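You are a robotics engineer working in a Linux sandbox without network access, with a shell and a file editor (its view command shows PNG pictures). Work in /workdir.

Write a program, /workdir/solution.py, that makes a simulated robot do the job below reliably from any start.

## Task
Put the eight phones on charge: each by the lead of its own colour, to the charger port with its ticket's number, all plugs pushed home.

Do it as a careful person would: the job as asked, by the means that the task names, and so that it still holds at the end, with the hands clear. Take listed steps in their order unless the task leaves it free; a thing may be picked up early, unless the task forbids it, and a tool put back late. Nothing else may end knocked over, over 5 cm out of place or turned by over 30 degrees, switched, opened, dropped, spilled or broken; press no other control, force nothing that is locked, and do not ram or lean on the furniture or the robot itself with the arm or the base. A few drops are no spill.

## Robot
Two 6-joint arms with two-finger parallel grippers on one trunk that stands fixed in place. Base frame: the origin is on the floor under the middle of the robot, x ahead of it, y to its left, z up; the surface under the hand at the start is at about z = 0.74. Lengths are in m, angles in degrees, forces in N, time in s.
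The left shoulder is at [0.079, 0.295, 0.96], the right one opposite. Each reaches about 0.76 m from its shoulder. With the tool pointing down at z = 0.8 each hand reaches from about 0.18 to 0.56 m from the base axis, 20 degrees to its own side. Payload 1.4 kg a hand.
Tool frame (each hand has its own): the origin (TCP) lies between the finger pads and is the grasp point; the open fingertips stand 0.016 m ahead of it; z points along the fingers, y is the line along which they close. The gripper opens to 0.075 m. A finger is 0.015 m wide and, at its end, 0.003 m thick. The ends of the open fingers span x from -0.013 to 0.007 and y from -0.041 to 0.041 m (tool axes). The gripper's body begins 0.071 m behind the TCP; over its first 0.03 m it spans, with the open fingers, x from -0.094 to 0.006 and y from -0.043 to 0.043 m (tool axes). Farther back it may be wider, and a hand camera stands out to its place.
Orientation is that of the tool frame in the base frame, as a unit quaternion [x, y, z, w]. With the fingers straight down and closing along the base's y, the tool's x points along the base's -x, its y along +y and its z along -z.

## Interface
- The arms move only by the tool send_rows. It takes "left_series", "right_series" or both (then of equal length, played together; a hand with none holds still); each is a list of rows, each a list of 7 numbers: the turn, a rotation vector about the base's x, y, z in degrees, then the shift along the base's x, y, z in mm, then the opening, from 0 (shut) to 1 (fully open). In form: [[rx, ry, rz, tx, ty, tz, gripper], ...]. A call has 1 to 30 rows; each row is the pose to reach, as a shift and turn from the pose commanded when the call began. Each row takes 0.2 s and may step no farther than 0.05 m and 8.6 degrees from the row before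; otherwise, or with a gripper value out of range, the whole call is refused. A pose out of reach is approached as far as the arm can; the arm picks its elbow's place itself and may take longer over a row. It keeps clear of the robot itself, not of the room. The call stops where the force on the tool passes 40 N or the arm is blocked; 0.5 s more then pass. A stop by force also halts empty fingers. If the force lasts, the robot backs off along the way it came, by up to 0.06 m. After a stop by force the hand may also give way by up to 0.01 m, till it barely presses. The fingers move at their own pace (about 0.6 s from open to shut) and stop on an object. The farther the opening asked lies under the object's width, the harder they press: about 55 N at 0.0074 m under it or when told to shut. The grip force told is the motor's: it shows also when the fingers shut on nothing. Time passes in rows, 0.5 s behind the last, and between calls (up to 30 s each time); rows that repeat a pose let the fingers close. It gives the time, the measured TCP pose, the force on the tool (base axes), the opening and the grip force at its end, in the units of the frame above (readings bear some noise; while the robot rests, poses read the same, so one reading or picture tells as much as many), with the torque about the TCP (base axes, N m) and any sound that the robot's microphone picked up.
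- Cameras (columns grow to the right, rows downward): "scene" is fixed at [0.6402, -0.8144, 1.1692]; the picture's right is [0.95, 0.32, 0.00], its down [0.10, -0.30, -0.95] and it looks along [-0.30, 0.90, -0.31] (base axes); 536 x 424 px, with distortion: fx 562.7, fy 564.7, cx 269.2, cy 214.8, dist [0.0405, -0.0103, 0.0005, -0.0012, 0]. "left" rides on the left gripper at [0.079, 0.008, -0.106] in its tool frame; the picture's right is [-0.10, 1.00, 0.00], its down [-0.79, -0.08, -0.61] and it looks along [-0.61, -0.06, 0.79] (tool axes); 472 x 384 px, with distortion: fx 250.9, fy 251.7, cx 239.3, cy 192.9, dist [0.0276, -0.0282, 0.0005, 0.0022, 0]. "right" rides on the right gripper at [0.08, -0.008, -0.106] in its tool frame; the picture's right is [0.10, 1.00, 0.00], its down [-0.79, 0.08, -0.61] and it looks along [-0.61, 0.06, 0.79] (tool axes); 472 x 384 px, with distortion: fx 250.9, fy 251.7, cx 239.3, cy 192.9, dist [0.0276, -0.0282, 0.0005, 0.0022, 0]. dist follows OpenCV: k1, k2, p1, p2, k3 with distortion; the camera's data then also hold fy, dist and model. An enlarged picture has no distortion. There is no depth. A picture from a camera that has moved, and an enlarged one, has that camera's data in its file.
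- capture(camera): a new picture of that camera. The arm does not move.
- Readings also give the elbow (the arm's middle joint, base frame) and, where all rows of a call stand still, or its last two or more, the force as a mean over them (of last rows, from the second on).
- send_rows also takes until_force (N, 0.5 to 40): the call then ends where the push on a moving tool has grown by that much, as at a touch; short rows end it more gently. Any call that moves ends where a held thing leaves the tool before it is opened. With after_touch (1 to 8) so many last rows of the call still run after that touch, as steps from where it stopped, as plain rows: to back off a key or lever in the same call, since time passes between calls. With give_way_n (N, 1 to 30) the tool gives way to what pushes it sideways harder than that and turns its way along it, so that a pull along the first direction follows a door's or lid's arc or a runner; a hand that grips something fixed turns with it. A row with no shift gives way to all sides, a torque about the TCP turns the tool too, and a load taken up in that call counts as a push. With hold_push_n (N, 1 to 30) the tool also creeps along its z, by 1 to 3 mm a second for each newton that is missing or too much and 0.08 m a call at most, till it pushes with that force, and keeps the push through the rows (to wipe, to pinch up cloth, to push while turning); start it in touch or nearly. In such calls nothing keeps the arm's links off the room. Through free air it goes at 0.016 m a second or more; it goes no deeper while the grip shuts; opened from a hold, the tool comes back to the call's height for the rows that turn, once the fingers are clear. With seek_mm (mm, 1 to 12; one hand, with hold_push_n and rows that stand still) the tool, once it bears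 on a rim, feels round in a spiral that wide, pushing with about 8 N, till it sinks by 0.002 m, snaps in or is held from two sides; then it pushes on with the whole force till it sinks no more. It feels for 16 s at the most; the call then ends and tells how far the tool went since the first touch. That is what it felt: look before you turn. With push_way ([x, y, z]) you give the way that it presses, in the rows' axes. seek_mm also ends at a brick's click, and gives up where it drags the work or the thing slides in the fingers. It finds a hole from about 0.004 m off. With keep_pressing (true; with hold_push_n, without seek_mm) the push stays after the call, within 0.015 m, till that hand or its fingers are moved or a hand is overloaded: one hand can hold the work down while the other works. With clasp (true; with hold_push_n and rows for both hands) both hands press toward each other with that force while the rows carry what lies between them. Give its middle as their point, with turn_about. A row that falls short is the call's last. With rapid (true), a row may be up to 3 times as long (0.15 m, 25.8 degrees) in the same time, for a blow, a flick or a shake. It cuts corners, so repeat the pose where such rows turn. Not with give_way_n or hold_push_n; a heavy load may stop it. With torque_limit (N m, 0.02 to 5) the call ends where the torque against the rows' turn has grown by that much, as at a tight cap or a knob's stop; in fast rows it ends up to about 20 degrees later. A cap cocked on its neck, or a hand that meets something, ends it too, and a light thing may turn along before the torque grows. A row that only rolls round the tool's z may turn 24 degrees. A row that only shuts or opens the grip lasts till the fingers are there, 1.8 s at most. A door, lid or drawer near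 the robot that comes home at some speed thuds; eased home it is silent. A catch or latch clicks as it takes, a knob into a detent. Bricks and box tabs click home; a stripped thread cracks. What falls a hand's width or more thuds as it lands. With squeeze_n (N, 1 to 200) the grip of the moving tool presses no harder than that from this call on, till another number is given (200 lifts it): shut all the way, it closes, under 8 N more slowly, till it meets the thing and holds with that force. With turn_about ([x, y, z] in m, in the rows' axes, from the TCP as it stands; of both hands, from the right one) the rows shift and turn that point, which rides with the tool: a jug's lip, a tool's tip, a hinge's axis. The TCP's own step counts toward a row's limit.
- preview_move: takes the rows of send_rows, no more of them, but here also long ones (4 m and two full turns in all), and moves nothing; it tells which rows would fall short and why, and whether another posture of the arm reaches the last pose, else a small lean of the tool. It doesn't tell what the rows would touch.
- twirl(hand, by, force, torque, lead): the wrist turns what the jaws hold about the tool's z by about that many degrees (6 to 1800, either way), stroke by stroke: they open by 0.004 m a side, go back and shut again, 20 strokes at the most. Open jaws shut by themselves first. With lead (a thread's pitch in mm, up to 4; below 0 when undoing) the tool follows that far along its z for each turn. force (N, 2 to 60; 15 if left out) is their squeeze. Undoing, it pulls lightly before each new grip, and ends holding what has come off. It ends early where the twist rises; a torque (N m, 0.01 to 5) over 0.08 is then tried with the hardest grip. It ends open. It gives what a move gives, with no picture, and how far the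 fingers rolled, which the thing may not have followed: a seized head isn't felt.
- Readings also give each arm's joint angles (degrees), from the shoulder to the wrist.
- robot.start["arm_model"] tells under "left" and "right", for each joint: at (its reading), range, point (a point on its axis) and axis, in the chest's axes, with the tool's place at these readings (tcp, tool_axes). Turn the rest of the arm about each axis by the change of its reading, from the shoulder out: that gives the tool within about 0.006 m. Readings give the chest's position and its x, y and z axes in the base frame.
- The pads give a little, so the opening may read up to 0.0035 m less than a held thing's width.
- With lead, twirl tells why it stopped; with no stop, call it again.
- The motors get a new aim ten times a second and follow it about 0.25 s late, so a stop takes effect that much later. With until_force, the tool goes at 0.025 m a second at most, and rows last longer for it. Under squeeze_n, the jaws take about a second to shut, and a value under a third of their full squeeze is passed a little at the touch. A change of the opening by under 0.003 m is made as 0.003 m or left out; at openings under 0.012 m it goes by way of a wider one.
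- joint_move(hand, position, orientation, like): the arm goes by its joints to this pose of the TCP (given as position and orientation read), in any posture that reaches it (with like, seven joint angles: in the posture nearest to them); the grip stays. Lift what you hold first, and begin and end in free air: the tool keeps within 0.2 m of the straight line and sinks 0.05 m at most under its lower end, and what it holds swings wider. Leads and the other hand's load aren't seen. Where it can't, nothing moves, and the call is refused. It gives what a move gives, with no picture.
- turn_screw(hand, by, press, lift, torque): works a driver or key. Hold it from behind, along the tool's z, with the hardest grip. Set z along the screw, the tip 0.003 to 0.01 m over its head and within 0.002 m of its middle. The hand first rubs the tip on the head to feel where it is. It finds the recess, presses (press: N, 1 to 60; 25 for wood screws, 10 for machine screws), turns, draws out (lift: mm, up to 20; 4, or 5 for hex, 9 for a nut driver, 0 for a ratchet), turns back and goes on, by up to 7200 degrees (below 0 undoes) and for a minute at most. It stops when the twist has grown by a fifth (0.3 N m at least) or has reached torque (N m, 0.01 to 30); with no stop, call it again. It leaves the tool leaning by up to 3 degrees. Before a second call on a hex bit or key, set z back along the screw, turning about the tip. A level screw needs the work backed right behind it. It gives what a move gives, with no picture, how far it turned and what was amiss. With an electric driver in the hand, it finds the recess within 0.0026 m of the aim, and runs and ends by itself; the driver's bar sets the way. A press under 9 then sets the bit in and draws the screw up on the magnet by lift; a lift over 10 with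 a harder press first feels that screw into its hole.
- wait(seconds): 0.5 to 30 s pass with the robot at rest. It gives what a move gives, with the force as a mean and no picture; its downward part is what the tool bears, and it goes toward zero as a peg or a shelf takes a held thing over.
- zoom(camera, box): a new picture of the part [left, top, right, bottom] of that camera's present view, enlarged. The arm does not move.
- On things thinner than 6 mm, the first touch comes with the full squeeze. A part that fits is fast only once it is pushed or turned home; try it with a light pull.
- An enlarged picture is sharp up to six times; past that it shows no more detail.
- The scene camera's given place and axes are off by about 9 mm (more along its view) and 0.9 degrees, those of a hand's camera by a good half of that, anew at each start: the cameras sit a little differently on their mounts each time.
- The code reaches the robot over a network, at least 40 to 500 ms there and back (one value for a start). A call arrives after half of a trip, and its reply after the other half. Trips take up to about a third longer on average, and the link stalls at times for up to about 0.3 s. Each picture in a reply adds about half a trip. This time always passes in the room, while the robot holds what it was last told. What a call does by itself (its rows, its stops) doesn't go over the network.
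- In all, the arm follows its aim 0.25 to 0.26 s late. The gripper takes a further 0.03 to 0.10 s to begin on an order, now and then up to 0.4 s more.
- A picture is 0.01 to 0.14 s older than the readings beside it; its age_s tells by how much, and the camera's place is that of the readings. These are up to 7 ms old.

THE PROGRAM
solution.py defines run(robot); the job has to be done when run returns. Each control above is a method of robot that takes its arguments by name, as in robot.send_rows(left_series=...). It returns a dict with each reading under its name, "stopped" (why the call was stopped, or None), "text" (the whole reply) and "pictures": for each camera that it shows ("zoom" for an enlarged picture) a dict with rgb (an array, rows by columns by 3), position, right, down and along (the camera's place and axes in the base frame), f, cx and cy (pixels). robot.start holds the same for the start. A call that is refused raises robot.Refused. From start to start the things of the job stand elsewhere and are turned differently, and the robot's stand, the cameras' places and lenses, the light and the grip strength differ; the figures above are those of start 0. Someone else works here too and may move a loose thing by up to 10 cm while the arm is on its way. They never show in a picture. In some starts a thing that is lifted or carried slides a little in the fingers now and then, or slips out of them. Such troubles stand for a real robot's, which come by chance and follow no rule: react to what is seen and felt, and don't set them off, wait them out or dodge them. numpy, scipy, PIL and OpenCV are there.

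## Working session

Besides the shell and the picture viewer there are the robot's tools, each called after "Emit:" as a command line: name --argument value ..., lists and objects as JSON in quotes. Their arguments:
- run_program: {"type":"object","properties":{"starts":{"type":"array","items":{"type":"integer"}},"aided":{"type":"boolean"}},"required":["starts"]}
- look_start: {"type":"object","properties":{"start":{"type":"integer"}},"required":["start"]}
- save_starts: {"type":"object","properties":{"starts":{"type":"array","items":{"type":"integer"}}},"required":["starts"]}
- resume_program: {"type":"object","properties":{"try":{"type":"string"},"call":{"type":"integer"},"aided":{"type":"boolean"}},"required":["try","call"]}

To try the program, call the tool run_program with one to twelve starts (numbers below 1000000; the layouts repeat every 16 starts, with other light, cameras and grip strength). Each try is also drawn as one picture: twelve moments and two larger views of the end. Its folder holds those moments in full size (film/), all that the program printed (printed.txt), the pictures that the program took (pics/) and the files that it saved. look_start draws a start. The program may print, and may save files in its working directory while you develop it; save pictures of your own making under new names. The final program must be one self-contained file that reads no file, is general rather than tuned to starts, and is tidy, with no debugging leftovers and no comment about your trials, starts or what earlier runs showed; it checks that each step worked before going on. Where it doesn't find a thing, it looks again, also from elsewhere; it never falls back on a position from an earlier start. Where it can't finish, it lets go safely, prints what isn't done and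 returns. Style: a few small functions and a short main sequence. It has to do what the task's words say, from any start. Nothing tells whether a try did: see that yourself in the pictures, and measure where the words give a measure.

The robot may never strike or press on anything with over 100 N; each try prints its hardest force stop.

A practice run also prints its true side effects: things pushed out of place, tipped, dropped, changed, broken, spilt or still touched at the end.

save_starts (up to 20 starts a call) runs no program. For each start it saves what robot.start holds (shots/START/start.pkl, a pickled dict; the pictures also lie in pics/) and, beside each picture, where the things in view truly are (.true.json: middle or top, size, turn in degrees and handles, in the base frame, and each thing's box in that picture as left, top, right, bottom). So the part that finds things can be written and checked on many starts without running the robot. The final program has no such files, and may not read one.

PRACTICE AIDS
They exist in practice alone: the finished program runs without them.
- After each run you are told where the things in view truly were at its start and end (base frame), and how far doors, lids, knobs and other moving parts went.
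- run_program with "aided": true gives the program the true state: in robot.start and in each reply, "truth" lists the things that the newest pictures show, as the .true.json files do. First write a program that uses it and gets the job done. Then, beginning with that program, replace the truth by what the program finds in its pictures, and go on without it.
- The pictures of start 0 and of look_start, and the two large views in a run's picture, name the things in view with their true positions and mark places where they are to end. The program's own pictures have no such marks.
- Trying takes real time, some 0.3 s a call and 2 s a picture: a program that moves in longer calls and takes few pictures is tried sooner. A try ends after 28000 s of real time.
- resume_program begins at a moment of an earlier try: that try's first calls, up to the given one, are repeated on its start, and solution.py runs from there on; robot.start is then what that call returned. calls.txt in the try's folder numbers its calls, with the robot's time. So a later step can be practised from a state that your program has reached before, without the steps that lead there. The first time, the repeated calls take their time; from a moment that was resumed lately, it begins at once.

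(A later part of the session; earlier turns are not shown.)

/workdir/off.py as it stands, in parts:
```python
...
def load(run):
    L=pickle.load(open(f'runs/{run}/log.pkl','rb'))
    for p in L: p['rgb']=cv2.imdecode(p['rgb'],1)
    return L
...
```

```bash
cd /workdir && cat src/c_work.py; cat src/x4.py; cat src/dbg.py
```

```text
# ---------------------------------------------------------------- getting ready

class Plug:
    """One end of a lead, and the mouth that it belongs in."""

    def __init__(self, lead, shape, mouth, lane):
        self.lead, self.shape, self.mouth, self.lane, self.twin = lead, shape, mouth, lane, None
        self.place, self.free_spots = shape.lying(-0.1, lane, 0), []
        self.home, self.in_mouth, self.tries, self.waits = False, False, 0, 0

    def __str__(self):
        return f"phone {self.lead + 1} from the left, the plug for the {'charger' if self.shape is WIDE else 'phone'}"

    def lined_up(self, depth, up=0.0):
        """Its pose in line with its mouth, with the body's front at a depth."""
        return pose(shift=self.mouth + X * depth + Z * up)


def take_turn(arm, arms):
    """Send the other arm out of the way."""
    for other in arms:
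        if other is not arm and not other.parked:
            other.move(other.base() @ hand_pose([0.27, other.sign * 0.5, 0.97], 20 * DEG))
        other.parked = other is not arm


def look_from(arms, tip, pitch):
    """Take a picture with shut fingers at a place, by the arm on that side."""
    arm = arms[0] if carry(inverse(arms[0].base()), tip)[1] > 0 else arms[1]
    take_turn(arm, arms)
    arm.opening = 0
    arm.move(hand_pose(tip, pitch))
    return arm, arm.look()


def get_ready(arms):
    """Find the rack with both arms, read it, and list the plugs in the order of work."""
    mats = []
    for arm in arms:
        take_turn(arm, arms)
        view = arm.find_rack()
        mat = view.flatten(grid(np.array([-0.07, view.place[1, 3], 0]), X * 0.002, Y * 0.002, 25, 60))
        mats.append(np.median(mat, axis=(0, 1)) / label_white(view))
        for y in (0.12, 0.16, 0.08, 0.2):
            arm.move(hand_pose([-0.17, arm.sign * y, 0.07], 10 * DEG))
            if arm.find_fingers():
                break
        else:
            raise Trouble("the fingers weren't seen")
        arm.look()
    colours, ports = read_rack(arms)
    for arm in arms:
        arm.colours = np.vstack([colours, np.mean(mats, axis=0)])
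    wides, slims = [], []
    for lead, (port, socket) in enumerate(zip(MARKS["port"][ports], MARKS["socket"])):
        wide, slim = Plug(lead, WIDE, port, port[1]), Plug(lead, SLIM, socket, port[1] - 0.04)
        wide.twin, slim.twin = slim, wide
        wides.append(wide)
        slims.append(slim)
    # Long loops go in last, so that they don't lie over plugs that are still to be taken.
    return sorted(wides, key=lambda plug: -plug.lane) + sorted(slims, key=lambda plug: abs(plug.mouth[1] - plug.twin.lane))


# ---------------------------------------------------------------- finding and taking a plug

PITCH = 30 * DEG  # How far the fingers lean forward on a plug.
GRIP = 0.019  # How far behind the front of its body they take it.


class Covered(Trouble):
    """Another lead lies over a plug."""


def free_spots(view, masks, plug):
    """Places to lay a plug down, the emptiest and nearest to its lane first."""
    spots = grid(np.array([-0.11, plug.lane, 0.002]), X * 0.002, Y * 0.002, 45, 80)
    clutter = np.maximum(view.flatten(spots, masks.max(0)), 0.2 * ~view.holds(view.project(spots)))
    cost = cv2.blur(clutter, (31, 25)) + np.linalg.norm(spots - [-0.09, plug.lane, 0], axis=2)
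    spots, cost = spots[::5, 20:66:5].reshape(-1, 3), cost[::5, 20:66:5].ravel()
    return spots[cost.argsort()]


def search(arms, plug):
    """Look over the table for a plug, first where it is thought to lie."""
    guess = plug.place[1, 3]
    for x, aside in ((-0.168, 0), (-0.168, 0.1), (-0.168, -0.1), (-0.23, 0), (-0.2, 0.25), (-0.2, -0.25)):
        arms[0].robot.tag = 'table'  #D
        arm, view = look_from(arms, [x, np.clip(guess + aside, -0.33, 0.33), 0.16], 15 * DEG)
        masks = colour_masks(view, arm.white, arm.colours)
        mask, rival = masks[plug.lead], plug.twin.shape
        if plug.twin.home:
            seated = paint(mask.shape, view.project(carry(plug.twin.place, rival.body)))
            mask, rival = mask * (1 - cv2.dilate(seated, disc(5))), plug.shape
        score, place = find_plug(view, mask, plug.shape, rival)
        note_plug(plug, place); say(' search', round(float(score), 2), None if place is None else sixv(gap(np.eye(4), place)))  #D
        if score > 0.55 and view.holds(view.project(carry(place, plug.shape.body)), 15).all():
            plug.place, plug.free_spots = place, free_spots(view, masks, plug)
            return
    raise Trouble("it wasn't found")


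def grip_pose(place, height, turn=0.0):
    """The hand over a plug, with its fingertips at a height. Turned by half, it takes it backward."""
    behind = 0.007 if turn else GRIP
    return hand_pose(np.r_[carry(place, -X * behind)[:2], height], PITCH, heading(place) + turn)


def reaches(arm, place, turn=0.0):
    """Whether an arm can take or lay a plug there, with its camera off the rack."""
    return (abs(wrapped(heading(place) + turn)) < 105 * DEG
            and all(arm.solve(grip_pose(place, height, turn)) is not None for height in (0, 0.1)))


def choose_grip(arms, plug):
    """The arm and the turn of its hand that take a plug, if it can be, fit to go into its mouth."""
    side = carry(inverse(arms[0].base()), (plug.place[:3, 3] + plug.mouth) / 2)[1]
    arms = sorted(arms, key=lambda arm: (not reaches(arm, plug.lined_up(0.005)), -arm.sign * side))
    for turn in (0.0, np.pi):
        for arm in arms:
            if reaches(arm, plug.place, turn):
                return arm, turn
    raise Trouble("it lies out of reach")


def see_lying(arm, plug):
    """Find a plug's exact place from close above. Gives how much of each lead is on it and beside it."""
    shape, middle = plug.shape, carry(plug.place, -X * plug.shape.length / 2)
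    arm.robot.tag = 'hover'  #D
    arm.look()
    view = arm.zoom(middle, 3.5)
    masks = colour_masks(view, arm.white, arm.colours)
    score, place = match_plug(view, masks[plug.lead], shape, middle, 0.012, heading(plug.place) + np.arange(-20, 21, 5) * DEG)
    note_plug(plug, place); say(' hover', round(float(score), 2), sixv(gap(plug.place, place)))  #D
    if score < 0.45:
        raise Trouble("it has moved")
    plug.place, _ = fit_plug(view, masks[plug.lead], shape, place, np.r_[DEG, DEG, 10 * DEG, 0.004, 0.004, 0.0003])

    def shares(y, z, half_width):
        spots = carry(plug.place, grid(np.array([-0.017, y, z]), X * 0.0005, Y * 0.0005, 16, int(half_width / 0.0005)))
        return np.array([view.flatten(spots, mask).mean() for mask in masks])
    on_top = shares(0, shape.height / 2, shape.width / 2 - 0.001) * (np.arange(8) != plug.lead)
    beside = max(shares(side * (shape.width / 2 + 0.006), -0.002, 0.004).sum() for side in (-1, 1))
    note_plug(plug, plug.place); say('  fit', round(_, 2), 'top', round(float(on_top.max()), 2), 'beside', round(float(beside), 2), sixv(gap(place, plug.place)))  #D
    return on_top, beside


def see_held(arm, plug, held):
    """Find how a plug sits in the hand, and check that it still sits well."""
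    tool = arm.true_pose()
    view = arm.zoom(carry(tool @ held, -X * 0.008), 5)
    mask = colour_masks(view, arm.white, arm.colours)[plug.lead]
    doubt = np.r_[DEG, 5 * DEG, 0.7 * DEG, 0.003, 0.0005, 0.0015]
    place, share = fit_plug(view, mask, plug.shape, tool @ held, doubt, tool)
    if share < 0.7:
        starts = [tool @ held @ pose(shift=X * slide) for slide in (-0.006, 0.006)] + [place]
        place, share = max((fit_plug(view, mask, plug.shape, start, doubt, tool) for start in starts), key=lambda fit: fit[1])
    note_plug(plug, place); say('  held', round(share, 2), sixv(gap(tool @ held, place)), 'tip', mm(carry(inverse(place) @ tool, TIP)))  #D
    if share < 0.45 or arm.reading("width") < 0.008 or not -0.028 < carry(inverse(place) @ tool, TIP)[0] < -0.0125:
        raise Trouble("it sits badly in the fingers")
    return inverse(tool) @ place


def grasp(arm, plug, turn, crowded):
    """Shut the fingers on a plug, and give its pose in the hand.

    They come down shut and open just over it, so that cords in the air are kept out from between them."""
    shape, bottom = plug.shape, plug.place[2, 3] - plug.shape.height / 2
    arm.move(grip_pose(plug.place, bottom + shape.height + 0.004, turn), speed=0.012)
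    arm.set_opening(shape.width + (0.007 if crowded else 0.012))
    arm.robot.tag = 'low'  #D
    arm.look()
    low = grip_pose(plug.place, bottom + (0.0035 if crowded else 0.0008), turn)
    arm.move(low, speed=0.008, rest=2)
    say('  down', sixv(gap(low, arm.true_pose())))  #D
    arm.set_opening(0)
    say('  width', arm.reading("width"), arm.reading("grip_force"))  #D
    return pose(shift=carry(inverse(arm.true_pose()), plug.place[:3, 3]) * [1, 0, 1]) @ pose(Y * (PITCH - np.pi))


def grips(arm, width):
    return abs(arm.reading("width") + 0.0013 - width) < 0.0014


def put_down(arm, arms, plug, turn):
    """Lay a held plug on a free spot, flat and as nearly pointing at the rack as the wrist allows."""
    roll = 40 * DEG * (-1) ** plug.tries * grips(arm, plug.shape.height)
    for yaw in np.array([0, 40, -40, 75, -75, 100, -100, 130, -130]) * DEG:
        for spot in plug.free_spots[:60]:
            place = plug.shape.lying(*spot[:2], yaw) @ pose(shift=X * plug.shape.length / 2)
            if reaches(arm, place, turn) and (turn or any(reaches(other, place) and reaches(other, plug.lined_up(0.005)) for other in arms)):
                tool = arm.true_pose()
                low = place @ pose(X * roll) @ inverse(place) @ grip_pose(place, 0.003, turn)
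                height = max(carry(tool, TIP)[2] + 0.01, 0.06)
                lifted, over = shifted(tool, Z * (height - carry(tool, TIP)[2])), grip_pose(place, height, turn)
                halfway = hand_pose((carry(lifted, TIP) + carry(over, TIP)) / 2, PITCH, (hand_yaw(tool) + hand_yaw(over)) / 2)
                arm.move(lifted, halfway, over,
                         shifted(low, Z * abs(roll) * 0.008), speed=0.015, rest=2)
                say(' putdown', sixv(gap(np.eye(4), place)), round(roll / DEG))  #D
                plug.place, plug.in_mouth = place, False
                return


def release(arm):
    """Open the fingers a little and draw them up and away."""
    if arm.opening == 0 and arm.reading("width") > 0.001:
        arm.set_opening(float(arm.reading("width")) + 0.012)
    tool = arm.true_pose()
    above = hand_pose(np.r_[carry(tool, TIP)[:2], 0.1], PITCH, hand_yaw(tool))
    arm.move(shifted(tool, Z * 0.02), above, speed=0.02, rest=0)


# ---------------------------------------------------------------- plugging in

STIFFNESS = np.array([250, 370, 350, 17, 13, 10])  # Of the joints, in N m per radian.


def bring(arm, plug, held):
    """Carry a held plug over the other leads to the front of its mouth."""
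    start, far = arm.true_pose() @ held, -plug.shape.tongue - 0.035
    clear = shifted(start, start[:3, 0] * -0.012 + Z * 0.008)
    way = [clear, shifted(clear, Z * (plug.mouth[2] + 0.03 - clear[2, 3])), plug.lined_up(far, 0.03), plug.lined_up(far)]
    arm.move(*[place @ inverse(held) for place in way], speed=0.018)


def line_up(arm, plug, held, aside):
    """Bring the tongue right in front of its mouth, looking on the way."""
    arm.robot.tag = 'near'  #D
    for depth in (-0.012, -0.003):
        arm.move(shifted(plug.lined_up(depth - plug.shape.tongue), aside) @ inverse(held), speed=0.01)
        view = arm.look()
        say('  near', view.marks, sixv(gap(plug.lined_up(0), arm.true_pose() @ held)))  #D


def lean(arm, aim, place, held, force):
    """Hold a plug at a place and push it along with a force, by bending the soft joints that much.

    Gives the pose now commanded, which the next call takes as its aim."""
    joints = arm.reach(place @ inverse(held))
    tool, axes, points = arm.chain(joints)
    front = tool @ held
    goal = arm.chain(joints + (np.cross(front[:3, 3] - points, front[:3, 0] * force) * axes).sum(1) / STIFFNESS)[0]
    arm.play([aim] + line(aim, goal, 0.008, 2 * DEG) + [goal] * 2)
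    return goal


def push(arm, plug, held, aside):
    """Push ever harder till the plug snaps home, and ease off again. Gives whether it did."""
    aim, arm.snapped = arm.chain(arm.joints)[0], False
    try:
        for force in (0, 2, 5, 9, 13, 17, 20, 22, 24, 26):
            depth = np.interp(force, [0, 6, 20], [-plug.shape.tongue - 0.001, -0.0065, -0.003])
            aim = lean(arm, aim, shifted(plug.lined_up(depth), aside), held, force)
            miss, felt = (arm.true_pose() @ held)[:3, 3] - plug.mouth, arm.base()[:3, :3] @ arm.reading("mean force")
            say('  push', force, mm(miss), felt.round(1).tolist(), arm.snapped)  #D
            if arm.snapped or (np.abs(miss) > [0.02, 0.006, 0.009]).any():
                break
            aside = aside + felt * [0, 0.0005, 0.0002] * (force > 2)
    except Trouble:
        aim = arm.chain(arm.joints)[0]
    lean(arm, aim, plug.lined_up(0 if arm.snapped else -0.005), held, 0)
    return arm.snapped


def insert(arm, plug, held):
    """Put a held plug home, aiming a little lower or higher if it misses."""
    for up in (0, -0.0012, 0.0012):
        aside = Z * up
        aside = experiment(plug, up)  #D
        if not plug.in_mouth:
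            arm.robot.tag = 'far'  #D
            arm.look()
            held = see_held(arm, plug, held)
            line_up(arm, plug, held, aside)
        if push(arm, plug, held, aside):
            return
        arm.move(plug.lined_up(-plug.shape.tongue - 0.03) @ inverse(held), speed=0.008, rest=3)
        say('  pulled', mm((arm.true_pose() @ held)[:3, 3] - plug.mouth), arm.reading('force'))  #D
        plug.in_mouth = False
    raise Trouble("it didn't go home")


def plug_in(arms, plug, waiting):
    """Find a plug and put it home, or at least lay it better for the next try."""
    if not plug.in_mouth:
        search(arms, plug)
    arm, turn = choose_grip(arms, plug)
    take_turn(arm, arms)
    arm.opening, crowded = 0, False
    try:
        arm.move(grip_pose(plug.place, 0.1, turn), grip_pose(plug.place, plug.place[2, 3] + 0.025, turn))
        if not plug.in_mouth:
            on_top, beside = see_lying(arm, plug)
            if on_top.max() > 0.05 and on_top.argmax() in waiting and plug.waits < 2:
                raise Covered(on_top.argmax())
            crowded = (beside > 0.1) != (plug.tries % 3 == 2)
            crowded = crowded or plug.lead % 3 == 0  #D
        held = grasp(arm, plug, turn, crowded)
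        if turn or not grips(arm, plug.shape.width) or not reaches(arm, plug.lined_up(0.005)):
            raise Trouble("it has to be taken anew")
        arm.robot.tag = 'shut'  #D
        if not plug.in_mouth:
            held = see_held(arm, plug, held)
            bring(arm, plug, held)
        insert(arm, plug, held)
        plug.home, plug.place = True, plug.lined_up(0)
    except Trouble:
        if grips(arm, plug.shape.width) or grips(arm, plug.shape.height):
            put_down(arm, arms, plug, turn)
        raise
    finally:
        release(arm)


def work_through(arms, queue):
    """Plug in one after the other. A lead that lies on top goes first; a plug that resists goes last."""
    while queue:
        checkpoint(arms[0].robot, 'next', plugs=PLUGS, queue=queue)  #D
        plug = queue.pop(0)
        say('PLUG', NAMES[plug.lead], 'wide' if plug.shape is WIDE else 'slim', plug.tries, 't', arms[0].robot.t)  #D
        try:
            plug_in(arms, plug, [other.lead for other in queue])
        except Covered as cover:
            say(' COVERED', NAMES[cover.args[0]])  #D
            first = next(other for other in queue if other.lead == cover.args[0])
            queue.remove(first)
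            queue[:0] = [first, plug]
            plug.waits += 1
        except Trouble as trouble:
            say(' TROUBLE', trouble)  #D
            plug.tries += 1
            if plug.tries % 4:
                queue.insert(0, plug)


def inspect(arms, plugs):
    """Look at every mouth, and note which plugs are home and which sit loose in it."""
    for slot in range(8):
        arms[0].robot.tag = 'inspect'  #D
        if slot % 2 == 0:
            arm, _ = look_from(arms, [-0.05, ROW[slot] - 0.055, 0.13], 25 * DEG)
        view = arm.zoom((MARKS["port"][slot] + MARKS["socket"][slot]) / 2 - X * 0.013, 3.5)
        masks = colour_masks(view, arm.white, arm.colours)
        for plug in plugs:
            if abs(plug.mouth[1] - ROW[slot] + 0.014) < SPACING / 2:
                place, share = fit_plug(view, masks[plug.lead], plug.shape, plug.lined_up(-0.001),
                                        np.r_[DEG, DEG, 2 * DEG, 0.004, 0.0005, 0.0002])
                body = paint(masks[0].shape, view.project(carry(place, plug.shape.body))) > 0
                say(' inspect', NAMES[plug.lead], 'W' if plug.shape is WIDE else 's', round(share, 2), round(float(masks[plug.lead][body].mean()), 2), sixv(gap(plug.lined_up(0), place)))  #D
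OFF=[(0,1.5),(0,-1.5),(1.5,0),(-1.5,0),(0,2.5),(0,-2.5),(2.5,0),(-2.5,0)]
def experiment(plug,up):
    if up==0 and plug.tries==0:
        o=OFF[(plug.lead+FLIP)%8]; say(' OFFSET',o); return np.r_[0,o]/1000
    return Z*(0 if up<0 else up)
def main(robot):
    global PLUGS,FLIP
    FLIP=int(robot.start['left_position'][0]*1e4)%8
    if RESUME:
        S=restore(robot); arms,PLUGS,queue=S['arms'],S['plugs'],S['queue']
    else:
        arms=[Arm(robot,s) for s in('left','right')]; robot.arms=arms
        PLUGS=get_ready(arms); queue=list(PLUGS)
    LOG.append(dict(tag='colours',n=-1,colours=arms[0].colours,white={a.side:a.white for a in arms},side=None,rgb=cv2.imencode('.png',np.zeros((2,2,3),np.uint8))[1]))
    work_through(arms,queue)
    inspect(arms,PLUGS)
    robot.tag='end'
    for y in (0.15,-0.15): look_from(arms,[-0.12,y,0.16],20*DEG)
    take_turn(None,arms)
    print('not done:',[NAMES[p.lead]+('W' if p.shape is WIDE else 's') for p in PLUGS if not p.home],'tries',sum(p.tries for p in PLUGS))
run=guarded(main)


# ---- development only
import pickle, time
LOG = []
class Spy:
    def __init__(s, robot):
        s.r = robot; s.start = robot.start; s.Refused = robot.Refused; s.n = 0; s.arms = []; s.truth = None; s.tag = ''; s.t = 0
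    def __getattr__(s, name):
        def call(**kw):
            o = getattr(s.r, name)(**kw); s.n += 1
            if o.get('truth'): s.truth = o['truth']
            s.t = o.get('time_s', s.t)
            if name in ('capture', 'zoom'):
                a = [a for a in s.arms if a.side == kw['camera']]
                p = dict(list(o['pictures'].values())[0], n=s.n, tag=s.tag, side=kw['camera'], box=kw.get('box'), truth=o.get('truth'))
                if a: p.update(place=a[0].camera(), tool=a[0].true_pose(), state=a[0].state.copy(), cov=a[0].cov.astype(np.float32), joints=a[0].joints, base=a[0].base(), width=a[0].opening)
                p['rgb'] = cv2.imencode('.png', p['rgb'])[1]
                p.pop('cov', None); p.pop('truth', None); LOG.append(p)
            else:
                extra = [l for l in o['text'].split('\n') if not l.startswith(('left_', 'right_', 'chest', 'time_s', 'left joints', 'right joints', 'stops so far'))]
                if extra and extra != ['heard: snap']: say('   [%d]' % s.n, extra)
            return o
        return call
def mm(v): return np.round(np.array(v) * 1000, 1).tolist()
def dg(v): return np.round(np.array(v) / DEG, 1).tolist()
def sixv(v): return f'{dg(v[:3])} {mm(v[3:])}'
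NOTES = []
def say(*a): NOTES.append(' '.join(str(x) for x in a))
def dump():
    pickle.dump(LOG, open('log.pkl', 'wb')); open('notes.txt', 'w').write('\n'.join(NOTES) + '\n')
def guarded(main):
    def run(robot):
        import traceback
        try: main(Spy(robot))
        except Exception as e: say(traceback.format_exc()); print('EXC', repr(e)[:200])
        dump()
    return run
def checkpoint(robot, name, **things):
    keep = [(a.robot, a.lens, a.reply) for a in robot.arms]
    for a in robot.arms:
        a.robot = None; a.lens = dict(a.lens, rgb=np.zeros(a.lens['rgb'].shape[:2] + (0,), np.uint8)); a.reply = {k: v for k, v in a.reply.items() if k not in ('pictures', 'truth', 'arm_model')}
    SAVED[robot.n] = (name, pack(dict(things, arms=robot.arms)))
    for a, k in zip(robot.arms, keep): a.robot, a.lens, a.reply = k
    open('notes.txt', 'w').write('\n'.join(NOTES) + '\n')
    pickle.dump(SAVED, open('saved.pkl', 'wb')); say('== checkpoint', robot.n, name)
SAVED = {}
def pack(x, seen=None):
    seen = set() if seen is None else seen
    if isinstance(x, Shape): return ('@shape', x is WIDE)
    if isinstance(x, (list, tuple)): return type(x)(pack(v, seen) for v in x)
    if isinstance(x, dict): return {k: pack(v, seen) for k, v in x.items()}
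    if type(x).__name__ in globals() and hasattr(x, '__dict__'):
        if id(x) in seen: return ('@obj', type(x).__name__, id(x), None)
        seen.add(id(x)); return ('@obj', type(x).__name__, id(x), pack(x.__dict__, seen))
    return x
def unpack(x, seen):
    if isinstance(x, tuple) and x and isinstance(x[0], str) and x[0] == '@shape': return WIDE if x[1] else SLIM
    if isinstance(x, tuple) and x and isinstance(x[0], str) and x[0] == '@obj':
        if x[2] not in seen:
            o = seen[x[2]] = object.__new__(globals()[x[1]]); o.__dict__.update(unpack(x[3], seen))
        return seen[x[2]]
    if isinstance(x, (list, tuple)): return type(x)(unpack(v, seen) for v in x)
    if isinstance(x, dict): return {unpack(k, seen): unpack(v, seen) for k, v in x.items()}
    if isinstance(x, set): return {unpack(v, seen) for v in x}
    return x
RESUME = None
def restore(robot):
    import base64, zlib
    n, things = pickle.loads(zlib.decompress(base64.b64decode(RESUME))); things = unpack(things, {})
    robot.n = n; robot.arms = things['arms']
    for a in robot.arms: a.robot = robot
    return things
NAMES = 'red yellow blue white green pink orange purple'.split()
def note_plug(plug, place):
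    if place is not None: LOG[-1].update(lead=plug.lead, plug=place, wide=plug.shape is WIDE)
```

```bash
cd /workdir && cat off.py summ.py res.py; ls runs; ls runs/014_start8; nproc; free -g; python3 summ.py runs/014_start8 | cut -c1-220 | head -60
```

```text
import pickle,sys,numpy as np,cv2
exec(open('src/a_core.py').read()); exec(open('src/b_plugs.py').read()); exec(open('src/c_work.py').read()); exec(open('src/dbg.py').read())
class R: pass
def load(run):
    L=pickle.load(open(f'runs/{run}/log.pkl','rb'))
    for p in L: p['rgb']=cv2.imdecode(p['rgb'],1)
    return L
def fake(s):
    r=R(); r.start=pickle.load(open(f'shots/{s%16}/start.pkl','rb')); return r
def pnp(v):
    for reach,kinds in ((0.015,['label']),(0.005,MARKS),(0.002,MARKS),(0.002,MARKS)):
        m=[(p,find_mark(v,k,p,reach)) for k in kinds for p in MARKS[k]]
        m=[(p,x) for p,x in m if x is not None]
        if len(m)<2: continue
        P,U=map(np.array,zip(*m)); T0=v.place
        s,c=refine(np.zeros(6),np.diag([.05,.05,.05,.02,.02,.02])**2,lambda s:(v.project(P,T0@pose(s[:3],s[3:]))-U).ravel()/0.2)
        v.place=T0@pose(s[:3],s[3:])
    return (P,U,c) if len(m)>=2 else None
def colours_of(L):
    c=[p for p in L if p['tag']=='colours'][0]; return c['colours'],c['white']
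def draw(im,v,shape,P,col=(0,255,255),sc=1):
    for part in (shape.body,shape.boot):
        h=cv2.convexHull(np.round(((v.project(carry(P,part))+.5)*sc-.5)*16).astype(np.int32)); cv2.polylines(im,[h],True,col,1,cv2.LINE_AA,4)
def bgr(p,sc=1): return cv2.resize(p['rgb'][...,::-1].copy(),None,fx=sc,fy=sc,interpolation=cv2.INTER_CUBIC)
def sheet(ims,cols,out='v/a.png'):
    H=max(i.shape[0] for i in ims);W=max(i.shape[1] for i in ims)
    ims=[cv2.copyMakeBorder(i,0,H-i.shape[0],0,W-i.shape[1],0) for i in ims]
    while len(ims)%cols: ims.append(ims[0]*0)
    cv2.imwrite(out,np.vstack([np.hstack(ims[i:i+cols]) for i in range(0,len(ims),cols)]))
def show(run,tags,cols=4,crop=None,sc=1,sel=slice(None)):
    ims=[]
    for p in load(run):
        if p['tag'] in tags and ('lead' in p or p['side']=='scene'):
            im=bgr(p)
            if 'lead' in p: draw(im,View(p,p['place']),WIDE if p['wide'] else SLIM,p['plug']); im=im[::-1,::-1].copy()
            if crop: im=im[crop[1]:crop[3],crop[0]:crop[2]].copy()
            if sc!=1: im=cv2.resize(im,None,fx=sc,fy=sc,interpolation=cv2.INTER_AREA if sc<1 else cv2.INTER_CUBIC)
            cv2.putText(im,f"{p['n']} {p['tag']}",(3,12),0,.45,(0,255,255)); ims.append(im)
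    sheet(ims[sel],cols)
def tables(runs,sel=slice(None),tag='table',cols=4,sc=1,crop=(0,130,472,384),only=None):
    ims=[]
    for r in runs:
        P=[p for p in load(r) if p['tag']==tag and 'n' in p and (only is None or only(p))][sel]
        for p in P:
            im=bgr(p,sc)
            if 'lead' in p: draw(im,View(p,p['place']),WIDE if p['wide'] else SLIM,p['plug'],(255,255,0),sc)
            im=im[::-1,::-1][int(crop[1]*sc):int(crop[3]*sc),int(crop[0]*sc):int(crop[2]*sc)].copy()
            cv2.putText(im,f"{r[:3]}/{r[9:]} {p['n']} {NAMES[p['lead']] if 'lead' in p else ''}",(3,12),0,.45,(0,255,255)); ims.append(im)
    sheet(ims,cols)
def pics(items,cols=5,sc=0.8,crop=None):
    ims=[];cache={}
    for r,ns in items:
        L=cache.setdefault(r,load(r))
        for p in L:
            if p.get('n') in ns:
                im=bgr(p,sc)
                if 'lead' in p: draw(im,View(p,p['place']),WIDE if p['wide'] else SLIM,p['plug'],(255,255,0),sc)
                if p['side']!='scene': im=im[::-1,::-1].copy()
                if crop: im=im[int(crop[1]*sc):int(crop[3]*sc),int(crop[0]*sc):int(crop[2]*sc)].copy()
                cv2.putText(im,f"{r[:3]}/{r[9:]} {p['n']} {p['tag']}",(3,12),0,.45,(0,255,255)); ims.append(im)
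    sheet(ims,cols)
def zooms(r,tags,lo,hi): return [p['n'] for p in load(r) if p['tag'] in tags and p.get('box') and lo<=p['n']<hi]
import sys,re
for r in sys.argv[1:]:
    print('##',r); cur=[]; out=[]; ins=[]; push=None
    for l in open(f'runs/{r}/notes.txt'):
        w=l.split()
        if not w: continue
        if w[0]!='push' and push: cur.append(push); push=None
        if w[0]=='==': ck=w[2]
        elif w[0]=='PLUG':
            if cur: out.append(cur)
            cur=[f'[{ck}]',w[1][:3]+w[2][0].upper()]
        elif w[0]=='search': cur.append('S'+w[1][1:])
        elif w[0]=='hover': cur.append('H'+w[1][1:])
        elif w[0]=='fit': cur.append(f't{w[3][1:]}b{w[5][1:]}')
        elif w[0]=='width': cur.append('w'+str(round(float(w[1])*1000,1)))
        elif w[0]=='held': cur.append('h'+w[1])
        elif w[0]=='push': push='P'+w[1]+('!' if w[-1]=='True' else l[l.index('['):l.index(']')+1].replace(' ',''))
        elif w[0]=='inspect': ins.append(f"{w[1][:3]}{w[2]} {w[3]} {w[4]} {w[8][1:-1]}")
        elif w[0] in('near','down','pulled'): pass
        elif w[0]=='OFFSET': cur.append(''.join(w[1:]))
        else: cur.append('<'+l.strip()[:90]+'>')
    if push: cur.append(push)
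    out.append(cur)
    for c in out: print(' '.join(c))
    print(' | '.join(ins))
import sys,pickle,base64,zlib
S=pickle.load(open(f'runs/{sys.argv[1]}/saved.pkl','rb')); n=int(sys.argv[2])
open('solution.py','a').write('\nRESUME = %r\n'%base64.b64encode(zlib.compress(pickle.dumps((n,S[n][1])))))
002_start1
003_start0
004_start0
004_start13
005_start0
006_start13
006_start14
006_start5
006_start9
007_start13
007_start14
007_start5
007_start9
008_start13
008_start5
009_start5
010_start5
011_start5
012_start5
013_start13
013_start5
014_start12
014_start8
014_start9
calls.txt
film
film.png
log.pkl
notes.txt
pics
printed.txt
saved.pkl
solution.py
2
               total        used        free      shared  buff/cache   available
Mem:               3           0           3           0           0           3
Swap:              0           0           0
## runs/014_start8Traceback (most recent call last):
  File "/workdir/summ.py", line 4, in <module>
    for l in open(f'runs/{r}/notes.txt'):
             ~~~~^^^^^^^^^^^^^^^^^^^^^^^
FileNotFoundError: [Errno 2] No such file or directory: 'runs/runs/014_start8/notes.txt'
```

```bash
cd /workdir && python3 summ.py 014_start8 014_start9 014_start12 013_start5 013_start13| cut -c1-260; cat runs/014_start8/printed.txt; tail -3 runs/014_start8/calls.txt
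```

```text
## 014_start8
[30] bluW S.89 H.94 t.0b.0 w15.7 h0.88 (2.5,0) h0.84 P24[-4.0,0.2,1.9] <[59] ['stopped in row 4 (left hand): the arm was blocked; the commanded pose is now the me> h0.89 P22!
[78] redW S.87 H.91 t.0b.01 w15.9 h0.93 (0,2.5) h0.95 P22!
[107] yelW S.87 H.93 t.0b.0 w15.7 h0.91 (0,-2.5) h0.92 P26[-2.6,2.1,0.3] h0.92 P20!
[153] greW S.0 S.0 S.56 H.79 t.05b.11 w15.7 h0.76 (0,1.5) h0.88 P20!
[185] pinW S.91 H.93 t.0b.06 w15.7 h0.89 (0,-1.5) h0.9 P26[-2.7,4.5,0.8] h0.89 P20!
[231] whiW S.85 H.89 t.0b.0 w15.7 h0.9 (-2.5,0) h0.88 P20[2.0,-6.0,2.9] h0.88 P26[3.2,-2.7,4.6] h0.88 P26[3.9,-3.8,4.8] <putdown [0.0, 0.0, 0.0] [-57.0, -133.0, 4.8] 0> <TROUBLE it didn't go home>
[298] whiW S.9 H.89 t.0b.0 w15.7 h0.91 h0.87 P20!
[326] purW S.87 H.91 t.0b.0 w15.7 h0.99 <[338] ["right hand out of reach, approached as far as the arm can: row 3 (row 3: the arm w> (-1.5,0) h0.96 P20!
[354] oraW S.88 H.94 t.0b.0 w15.7 h0.98 (1.5,0) h0.96 P26[-2.7,-0.0,2.8] h0.95 P20!
[400] redS S.88 H.9 t.0b.0 w11.6 h0.92 (0,2.5) h0.93 P22!
[430] yelS S.69 H.67 t.45b.35 <COVERED pink>
[436] pinS S.85 H.92 t.0b.0 w11.9 h0.89 (0,-1.5) h0.89 P26[0.1,-4.8,0.0] h0.91 P20!
[483] yelS S.9 H.9 t.0b.0 w11.6 h0.88 (0,-2.5) h0.92 P26[-0.4,2.7,0.3] <[513] ['stopped in row 13 (left hand): the force on the tool passed its limit at 48 N (the> <putdown [0.0, 0.0, 0.0] [-97.0, 93.0, 4.2] 0> <TROUBLE stopped in row 13 (left hand): the force
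[516] yelS S.69 H.5 t.09b.03 <COVERED green>
[522] greS S.87 H.89 t.0b.0 w11.9 h0.77 <[534] ['heard: pop']> (0,1.5) h0.98 P26[2.6,5.4,5.2] h0.96 P20!
[568] yelS S.78 H.71 t.0b.16 w7.6 <putdown [0.0, 0.0, 0.0] [-77.0, 83.0, 4.2] -40> <TROUBLE it has to be taken anew>
[581] yelS S.87 H.75 t.0b.0 w7.3 <putdown [0.0, 0.0, 0.0] [-77.0, 113.0, 4.2] 40> <TROUBLE it has to be taken anew>
[594] yelS S.87 H.83 t.0b.0 w7.6 <putdown [0.0, 0.0, 0.0] [-77.0, 63.0, 4.2] -40> <TROUBLE it has to be taken anew>
[607] oraS S.83 H.85 t.0b.56 w11.6 h0.88 (1.5,0) h0.95 P26[0.6,-0.3,3.3] h0.99 P20!
[654] purS S.88 H.89 t.0b.0 w11.6 h1.0 (-1.5,0) h0.97 P22!
[683] whiS S.71 H.62 t.0b.0 w0.0 <TROUBLE it has to be taken anew>
[694] whiS S.66 S.67 S.67 S.62 S.7 H.87 t.0b.0 w11.6 h0.92 h0.89 P22!
[732] bluS S.78 H.87 t.0b.57 w0.0 <TROUBLE it has to be taken anew>
[743] bluS S.76 H.89 t.0b.0 w11.6 h0.85 h0.89 P20!
bluW 0.81 1.0 -3.5 | reds 0.15 0.77 -1.9 | redW 0.98 0.97 0.4 | yels 0.22 0.1 -4.2 | yelW 0.23 0.0 -0.8 | blus 0.8 1.0 0.2 | greW 0.96 0.98 0.0 | whis 0.69 1.0 0.4 | pinW 0.87 0.81 0.4 | gres 0.78 1.0 0.4 | whiW 0.99 0.99 0.8 | pins 0.69 1.0 0.2 | purW 1.0 1.0
## 014_start9
[32] bluW S.9 H.93 t.0b.01 w15.8 h0.95 (1.5,0) h0.92 P22!
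[62] redW S.9 <[65] ["left hand out of reach, approached as far as the arm can: row 6 (row 6: the arm wou> H.87 t.0b.01 <[68] ["left hand out of reach, approached as far as the arm can: row 1 (row 1: the arm wou> <[71] ["left hand out of reach, approached as f
[73] redW S.89 <[76] ["left hand out of reach, approached as far as the arm can: row 5 (row 5: the arm wou> H.88 t.0b.01 <[79] ["left hand out of reach, approached as far as the arm can: row 1 (row 1: the arm wou> <[82] ["left hand out of reach, approached as 
[84] redW S.9 <[87] ["left hand out of reach, approached as far as the arm can: row 5 (row 5: the arm wou> H.92 t.0b.01 <[90] ["left hand out of reach, approached as far as the arm can: row 1 (row 1: the arm wou> <[93] ["left hand out of reach, approached as f
[95] redW S.89 <[98] ["left hand out of reach, approached as far as the arm can: row 5 (row 5: the arm wou> H.9 t.0b.01 <[101] ["left hand out of reach, approached as far as the arm can: row 1 (row 1: the arm wo> <[104] ["left hand out of reach, approached as 
[106] yelW S.83 H.96 t.0b.0 w15.8 h0.95 (0,-1.5) h0.92 P17!
[133] greW S.9 H.93 t.0b.2 w15.8 h0.97 (0,2.5) h0.95 P22!
[162] pinW S.9 H.93 t.0b.01 w15.8 h0.91 (0,-2.5) h0.91 P26[-1.6,3.5,2.0] h0.9 P22!
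[209] whiW S.87 H.89 t.0b.15 w15.8 h0.77 (-1.5,0) h0.91 P20!
[237] purW S.87 H.92 t.0b.03 w15.8 h0.92 (-2.5,0) h0.91 P13[-5.2,-6.1,1.0] h0.89 P20!
[279] oraW S.88 H.93 t.0b.0 w15.8 h1.0 <[291] ["right hand out of reach, approached as far as the arm can: row 1 (row 1: the arm w> (2.5,0) h1.0 P26[-1.7,-3.2,2.1] h0.99 P20!
[325] redS S.87 <[329] ["left hand out of reach, approached as far as the arm can: row 6 (row 6: the arm wo> H.88 t.0b.0 <[332] ["left hand out of reach, approached as far as the arm can: row 1 (row 1: the arm wo> <[335] ["left hand out of reach, approached as
[337] redS S.86 <[340] ["left hand out of reach, approached as far as the arm can: row 5 (row 5: the arm wo> H.86 t.0b.0 <[343] ["left hand out of reach, approached as far as the arm can: row 1 (row 1: the arm wo> <[346] ["left hand out of reach, approached as
[348] redS S.87 <[351] ["left hand out of reach, approached as far as the arm can: row 5 (row 5: the arm wo> H.88 t.0b.0 <[354] ["left hand out of reach, approached as far as the arm can: row 1 (row 1: the arm wo> <[357] ["left hand out of reach, approached as
[359] redS S.85 <[362] ["left hand out of reach, approached as far as the arm can: row 6 (row 6: the arm wo> H.86 t.0b.0 <[365] ["left hand out of reach, approached as far as the arm can: row 1 (row 1: the arm wo> <[368] ["left hand out of reach, approached as
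[370] yelS S.72 H.93 t.0b.01 w11.5 h0.91 (0,-1.5) h0.91 P24[-2.0,-1.6,0.7] <[398] ['stopped in row 4 (left hand): the arm was blocked; the commanded pose is now the m> h0.74 P20!
[416] oraS S.87 H.8 t.04b.0 w11.9 h0.81 (2.5,0) h0.91 P26[1.6,-4.1,2.3] h0.96 P20!
[463] pinS S.73 H.91 t.0b.19 w11.5 h0.81 (0,-2.5) h0.94 P26[0.5,4.5,1.0] h0.94 P20!
[510] greS S.42 S.51 S.51 S.44 S.81 H.83 t.0b.37 w11.9 h0.68 <[530] ['stopped in row 13 (left hand): the held thing left the tool; the commanded pose is> <TROUBLE stopped in row 13 (left hand): the held thing left the tool; the commanded pose is>
[531] greS S.84 H.84 t.0b.0 w12.2 <putdown [0.0, 0.0, 75.0] [-86.6, 13.6, 4.2] 0> <TROUBLE it has to be taken anew>
[545] greS S.88 H.85 t.0b.01 w0.0 <TROUBLE it has to be taken anew>
[556] greS S.82 H.89 t.0b.0 w0.0 <TROUBLE it has to be taken anew>
[567] purS S.85 H.89 t.0b.0 w11.9 h1.0 (-2.5,0) h0.95 P22!
[597] whiS S.82 H.89 t.0b.0 w11.5 h0.93 (-1.5,0) h0.88 P24!
[628] bluS S.84 H.89 t.0b.0 w11.9 h0.91 (1.5,0) h0.87 P22!
bluW 1.0 1.0 0.2 | reds 0.18 0.05 -9.5 | redW 0.26 0.0 -0.5 | yels 0.84 1.0 -0.3 | yelW 0.83 0.77 -2.0 | blus 0.82 1.0 -0.7 | greW 1.0 0.99 -0.9 | whis 0.67 1.0 0.6 | pinW 1.0 1.0 -1.1 | gres 0.17 0.05 -9.1 | whiW 0.91 0.95 0.4 | pins 0.78 1.0 -0.6 | purW 1.0 
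## 014_start12
[30] bluW S.9 H.93 t.0b.0 w15.7 h0.9 (-1.5,0) h0.92 P20!
[59] redW S.87 H.9 t.0b.0 w15.7 h0.93 (0,-1.5) h0.94 P22!
[88] yelW S.89 H.95 t.0b.0 w15.7 h0.92 (1.5,0) h0.91 P20!
[116] greW S.87 H.93 t.0b.0 w15.7 h0.9 (0,-2.5) h0.91 P20!
[144] pinW S.91 H.93 t.0b.0 w15.7 h0.83 (2.5,0) h0.9 P22[-2.6,6.5,2.0] h0.91 P20!
[188] whiW S.89 H.9 t.0b.0 w15.7 h0.96 (0,2.5) h0.96 P20!
[217] purW S.9 H.93 t.0b.0 w15.7 h0.85 (0,1.5) h0.92 P22!
[246] oraW S.89 H.9 t.0b.01 w15.7 h0.96 (-2.5,0) h0.93 P26[-1.8,-4.1,2.4] h0.93 P22!
[293] redS S.81 H.78 t.0b.49 w11.5 h0.7 (0,-1.5) h0.89 P20!
[322] yelS S.5 S.56 S.5 S.86 <[331] ["left hand out of reach, approached as far as the arm can: row 7 (row 7: the arm wo> H.89 t.0b.0 <[334] ["left hand out of reach, approached as far as the arm can: row 1 (row 1: the arm wo> <[337] ["left hand out of reach, 
[339] yelS S.53 S.62 S.49 S.84 <[348] ["left hand out of reach, approached as far as the arm can: row 5 (row 5: the arm wo> H.87 t.0b.0 <[351] ["left hand out of reach, approached as far as the arm can: row 1 (row 1: the arm wo> <[354] ["left hand out of reach
[356] yelS S.48 S.62 S.5 S.85 <[365] ["left hand out of reach, approached as far as the arm can: row 6 (row 6: the arm wo> H.9 t.0b.0 <[368] ["left hand out of reach, approached as far as the arm can: row 1 (row 1: the arm wo> <[371] ["left hand out of reach, 
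[373] yelS S.55 S.61 S.49 S.85 <[382] ["left hand out of reach, approached as far as the arm can: row 6 (row 6: the arm wo> H.87 t.0b.0 <[385] ["left hand out of reach, approached as far as the arm can: row 1 (row 1: the arm wo> <[388] ["left hand out of reach
[390] oraS S.85 H.7 t.23b.08 w11.5 h1.0 (-2.5,0) h0.95 P26[0.3,-4.9,0.6] h0.95 P22!
[438] pinS S.85 H.93 t.0b.02 w11.9 h0.73 (2.5,0) h0.89 P26[-1.0,0.6,1.8] h0.86 P17!
[485] greS S.87 H.93 t.0b.0 w11.9 h0.88 (0,-2.5) h0.88 P20!
[514] purS S.69 H.93 t.0b.01 w11.5 h0.8 (0,1.5) h0.83 P24[3.3,-2.2,2.8] <[543] ['stopped in row 4 (right hand): the arm was blocked; the commanded pose is now the > h0.92 P26[3.5,-2.1,4.2] h0.91 P26[3.0,-2.2,4.1] <putdown [0.0, 0.0, 0.0] [-107.0, -275.0, 4.2] 
[584] purS S.89 H.9 t.0b.0 w11.5 h0.88 h0.93 P22!
[613] whiS S.85 H.89 t.0b.0 w11.9 h0.86 (0,2.5) h0.86 P26[0.2,3.3,4.9] h0.87 P20!
[660] bluS S.51 S.59 H.32 <TROUBLE it has moved>
[668] bluS S.53 S.55 S.47 S.45 S.56 H.32 <TROUBLE it has moved>
[682] bluS S.57 H.33 <TROUBLE it has moved>
[688] bluS S.57 H.32 <TROUBLE it has moved>
bluW 1.0 1.0 0.1 | reds 0.78 1.0 0.2 | redW 0.97 0.98 0.3 | yels 0.23 0.1 -4.1 | yelW 1.0 1.0 0.5 | blus 0.17 0.08 -9.0 | greW 1.0 0.99 0.1 | whis 0.67 1.0 0.6 | pinW 1.0 1.0 0.5 | gres 0.74 1.0 0.2 | whiW 1.0 1.0 0.5 | pins 0.69 1.0 0.5 | purW 1.0 1.0 0.9 | o
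## 013_start5
[30] redW S.86 H.91 t.0,b0.5, w15.8 h0.85 h0.85 P20!
[68] yelW S.89 H.94 t.1,b0.0, w15.8 h0.84 h0.85 P20!
[105] bluW S.89 H.93 t.0,b0.2, w15.8 h0.74 h0.75 P17!
[140] whiW S.88 H.94 t.1,b0.0, w15.8 h0.8 h0.81 P20!
[178] greW S.0 S.59 H.66 t0.1,b-0.2, w15.8 h0.85 h0.63 P20!
[218] pinW S.89 H.92 t.1,b0.0, w15.8 h0.81 h0.85 P20!
[255] oraW S.91 H.94 t.0,b0.8, w15.8 h0.95 h0.93 P22!
[295] purW S.92 H.92 t0.1,b1.0, w15.8 h0.89 h0.82 P20!
[332] redS S.82 H.89 t.5,b0.7, w11.9 h0.81 h0.7 P20!
[370] yelS S.86 <TROUBLE2 it lies out of reach>
[372] oraS S.86 H.9 t0.5,b1.5, w11.5 h0.62 h0.87 P22!
[412] pinS S.86 H.92 t.0,b-0.4, w11.5 h0.81 h0.86 P20!
[451] greS S.89 H.83 t1.1,b0.3, w11.5 h0.68 h0.81 P20!
[489] purS S.86 H.9 t.2,b0.6, w11.5 h0.74 h0.44 P20!
[527] whiS S.86 H.87 t.0,b-0.1, w11.5 h0.7 h0.69 P20!
[565] bluS S.62 H.74 t0.2,b0.3, w11.9 h0.33 h0.75 P20!
[602] yelS S.89 <TROUBLE2 it lies out of reach>
[604] yelS S.9 <TROUBLE2 it lies out of reach>

## 013_start13
[30] redW S.86 H.91 t0.7,b1.0, w16.0 h0.81 h0.84 P20!
[68] yelW S.92 H.93 t0.1,b0.1, w16.0 h0.83 h0.79 P17[-0.8,0.6,-0.2]
[103] bluW S.9 H.94 t.1,b0.3, w16.0 h0.75 h0.82 P14[-0.7,-1.4,-0.3]
[136] whiW S.86 H.9 t.4,b1.1, w15.6 h0.67 h0.68 P10[-0.7,0.5,-1.7]
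[168] greW S.88 H.91 t.1,b-0.4, w16.0 h0.81 h0.75 P14[-0.5,1.2,0.0]
[202] pinW S.87 H.94 t0.0,b-1.1, w16.0 h0.77 h0.83 P17[1.6,0.9,0.3]
[237] oraW S.92 H.93 t0.2,b-0.1, w16.0 h0.9 h0.88 P20!
[275] purW S.91 H.92 t0.1,b1.3, w16.0 h0.84 h0.72 P20!
[312] redS S.86 H.88 t.4,b-0.0, w11.7 h0.84 h0.77 P20!
[350] yelS S.87 H.88 t.2,b0.0, w11.7 h0.73 h0.85 P22!
[389] oraS S.86 H.94 t0.4,b0.9, w11.7 h0.26 <TROUBLE it has slipped>
[403] pinS S.79 H.91 t.1,b-0.0, w11.7 h0.74 h0.86 P20!
[442] greS S.86 H.93 t.1,b-0.5, w11.7 h0.82 h0.79 P20!
[480] purS S.9 H.9 t.0,b0.2, w11.7 h0.87 h0.4 P22!
[520] whiS S.85 H.87 t.1,b-0.4, w11.7 h0.63 h0.8 P22!
[560] bluS S.78 H.84 t0.0,b0.0, w11.7 h0.76 h0.7 P22!
[599] oraS S.88 H.94 t0.5,b0.9, w11.7 h0.47 h0.89 P20!

not done: ['yellows'] tries 7
793 1201.9 s send_rows
794 1202.2 s capture
795 1206.4 s send_rows
```

```bash
cd /workdir && cat lay.py; ls shots; ls shots/0 shots/0/pics; python3 -c "
import json
d=json.load(open('shots/0/pics/000_scene.true.json'))
print(json.dumps(d)[:2500])"
```

```text
import json,glob,numpy as np,cv2
COL=dict(red=(0,0,220),yellow=(0,210,230),blue=(230,90,0),white=(255,255,255),green=(0,150,0),pink=(190,140,255),orange=(0,130,255),purple=(170,40,130))
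def things(s):
    T={}
    for c in ('scene','left','right'):
        d=json.load(open(f'shots/{s}/pics/000_{c}.true.json'))
        for t in d['things']: T[t['name']]=t
    return T
if __name__=='__main__':
  ims=[]
  for s in range(16):
    T=things(s); im=np.full((220,470,3),(100,120,100),np.uint8)
    def px(p): return (int((0.62-p[1])*500*0.98),int((0.58-p[0])*500))
    cv2.line(im,px((0.25,1)),px((0.25,-1)),(0,0,0),1); cv2.line(im,px((0.6,0)),px((0.1,0)),(60,60,60),1)
    for c,col in COL.items():
        L=T.get(c+' charging lead')
        for k,w in (('wide',7),('slim',4)):
            t=T.get(f'{c} {k} plug')
            if not t: continue
            y=np.radians(t['yaw']+90); d=np.array([np.cos(y),np.sin(y)]); p=np.array(t['centre'][:2])
            cv2.line(im,px(p-d*0.14),px(p),col,1,cv2.LINE_AA); cv2.line(im,px(p-d*0.01),px(p+d*0.013),col,w)
    cv2.putText(im,str(s),(3,15),0,.5,(0,255,255)); ims.append(cv2.copyMakeBorder(im,1,1,1,1,0))
  cv2.imwrite('v/a.png',np.vstack([np.hstack(ims[i:i+4]) for i in range(0,16,4)]))
0
1
10
11
12
13
14
15
2
3
4
5
6
7
8
9
shots/0:
pics
start.pkl

shots/0/pics:
000_left.json
000_left.png
000_left.true.json
000_right.json
000_right.png
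000_right.true.json
000_scene.json
000_scene.png
000_scene.true.json
{"time_s": 0.0, "things": [{"name": "red charging lead", "centre": [0.295, 0.291, 0.743], "corners": [[0.242, 0.293, 0.742], [0.248, 0.265, 0.742], [0.362, 0.286, 0.746], [0.353, 0.324, 0.745]], "top_z": 0.746, "box": [257, 237, 314, 246]}, {"name": "red wide plug", "centre": [0.373, 0.329, 0.745], "size": [0.017, 0.01, 0.043], "yaw": -77.0, "tilt": 90, "foot_top_z": [0.74, 0.749], "box": [314, 235, 333, 242]}, {"name": "red slim plug", "centre": [0.381, 0.29, 0.745], "size": [0.013, 0.008, 0.04], "yaw": -77.0, "tilt": 88, "foot_top_z": [0.74, 0.75], "box": [313, 242, 332, 247]}, {"name": "yellow charging lead", "centre": [0.359, 0.176, 0.742], "corners": [[0.309, 0.167, 0.742], [0.42, 0.147, 0.744], [0.426, 0.186, 0.745], [0.311, 0.198, 0.742]], "top_z": 0.745, "box": [271, 256, 332, 273]}, {"name": "yellow wide plug", "centre": [0.446, 0.183, 0.745], "size": [0.017, 0.01, 0.043], "yaw": -99.0, "tilt": 90, "foot_top_z": [0.74, 0.749], "box": [331, 262, 354, 272]}, {"name": "yellow slim plug", "centre": [0.439, 0.144, 0.744], "size": [0.013, 0.008, 0.04], "yaw": -99.0, "tilt": 90, "foot_top_z": [0.74, 0.748], "box": [324, 270, 345, 279]}, {"name": "blue charging lead", "centre": [0.275, 0.461, 0.742], "corners": [[0.226, 0.475, 0.741], [0.32, 0.412, 0.744], [0.34, 0.447, 0.745], [0.241, 0.5, 0.742]], "top_z": 0.745, "box": [279, 212, 321, 225]}, {"name": "blue wide plug", "centre": [0.358, 0.437, 0.745], "size": [0.017, 0.01, 0.043], "yaw": -120.0, "tilt": 90, "foot_top_z": [0.74, 0.749], "box": [320, 219, 336, 226]}, {"name": "blue slim plug", "centre": [0.337, 0.403, 0.744], "size": [0.013, 0.008, 0.04], "yaw": -120.0, "tilt": 90, "foot_top_z": [0.74, 0.748], "box": [309, 223, 323, 230]}, {"name": "white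 charging lead", "centre": [0.343, 0.011, 0.742], "corners": [[0.291, 0.002, 0.742], [0.405, -0.016, 0.744], [0.409, 0.024, 0.745], [0.292, 0.031, 0.742]], "top_z": 0.745, "box": [231, 289, 301, 311]}, {"name": "white wide plug", "centre": [0.429, 0.022, 0.745], "size": [0.017, 0.01, 0.043], "yaw": -96.0, "tilt": 90, "foot_top_z": [0.74, 0.749], "box": [301, 296, 327, 307]}, {"name": "white slim plug", "centre": [0.424, -0.018, 0.744], "size": [0.013, 0.008, 0.04], "yaw": -96.0, "tilt": 90, "foot_top_z": [0.74, 0.748], "box": [292, 306, 317, 317]}, {"name": "green charging lead", "centre": [0.379, 0.292, 0.742], "corners": [[0.328, 0.283, 0.742], [0.442, 0.266, 0.744], [0.445, 0.306, 0.745], [0.328, 0.312, 0.742]], "top_z": 0.745, "box": [296, 239, 353, 2
```

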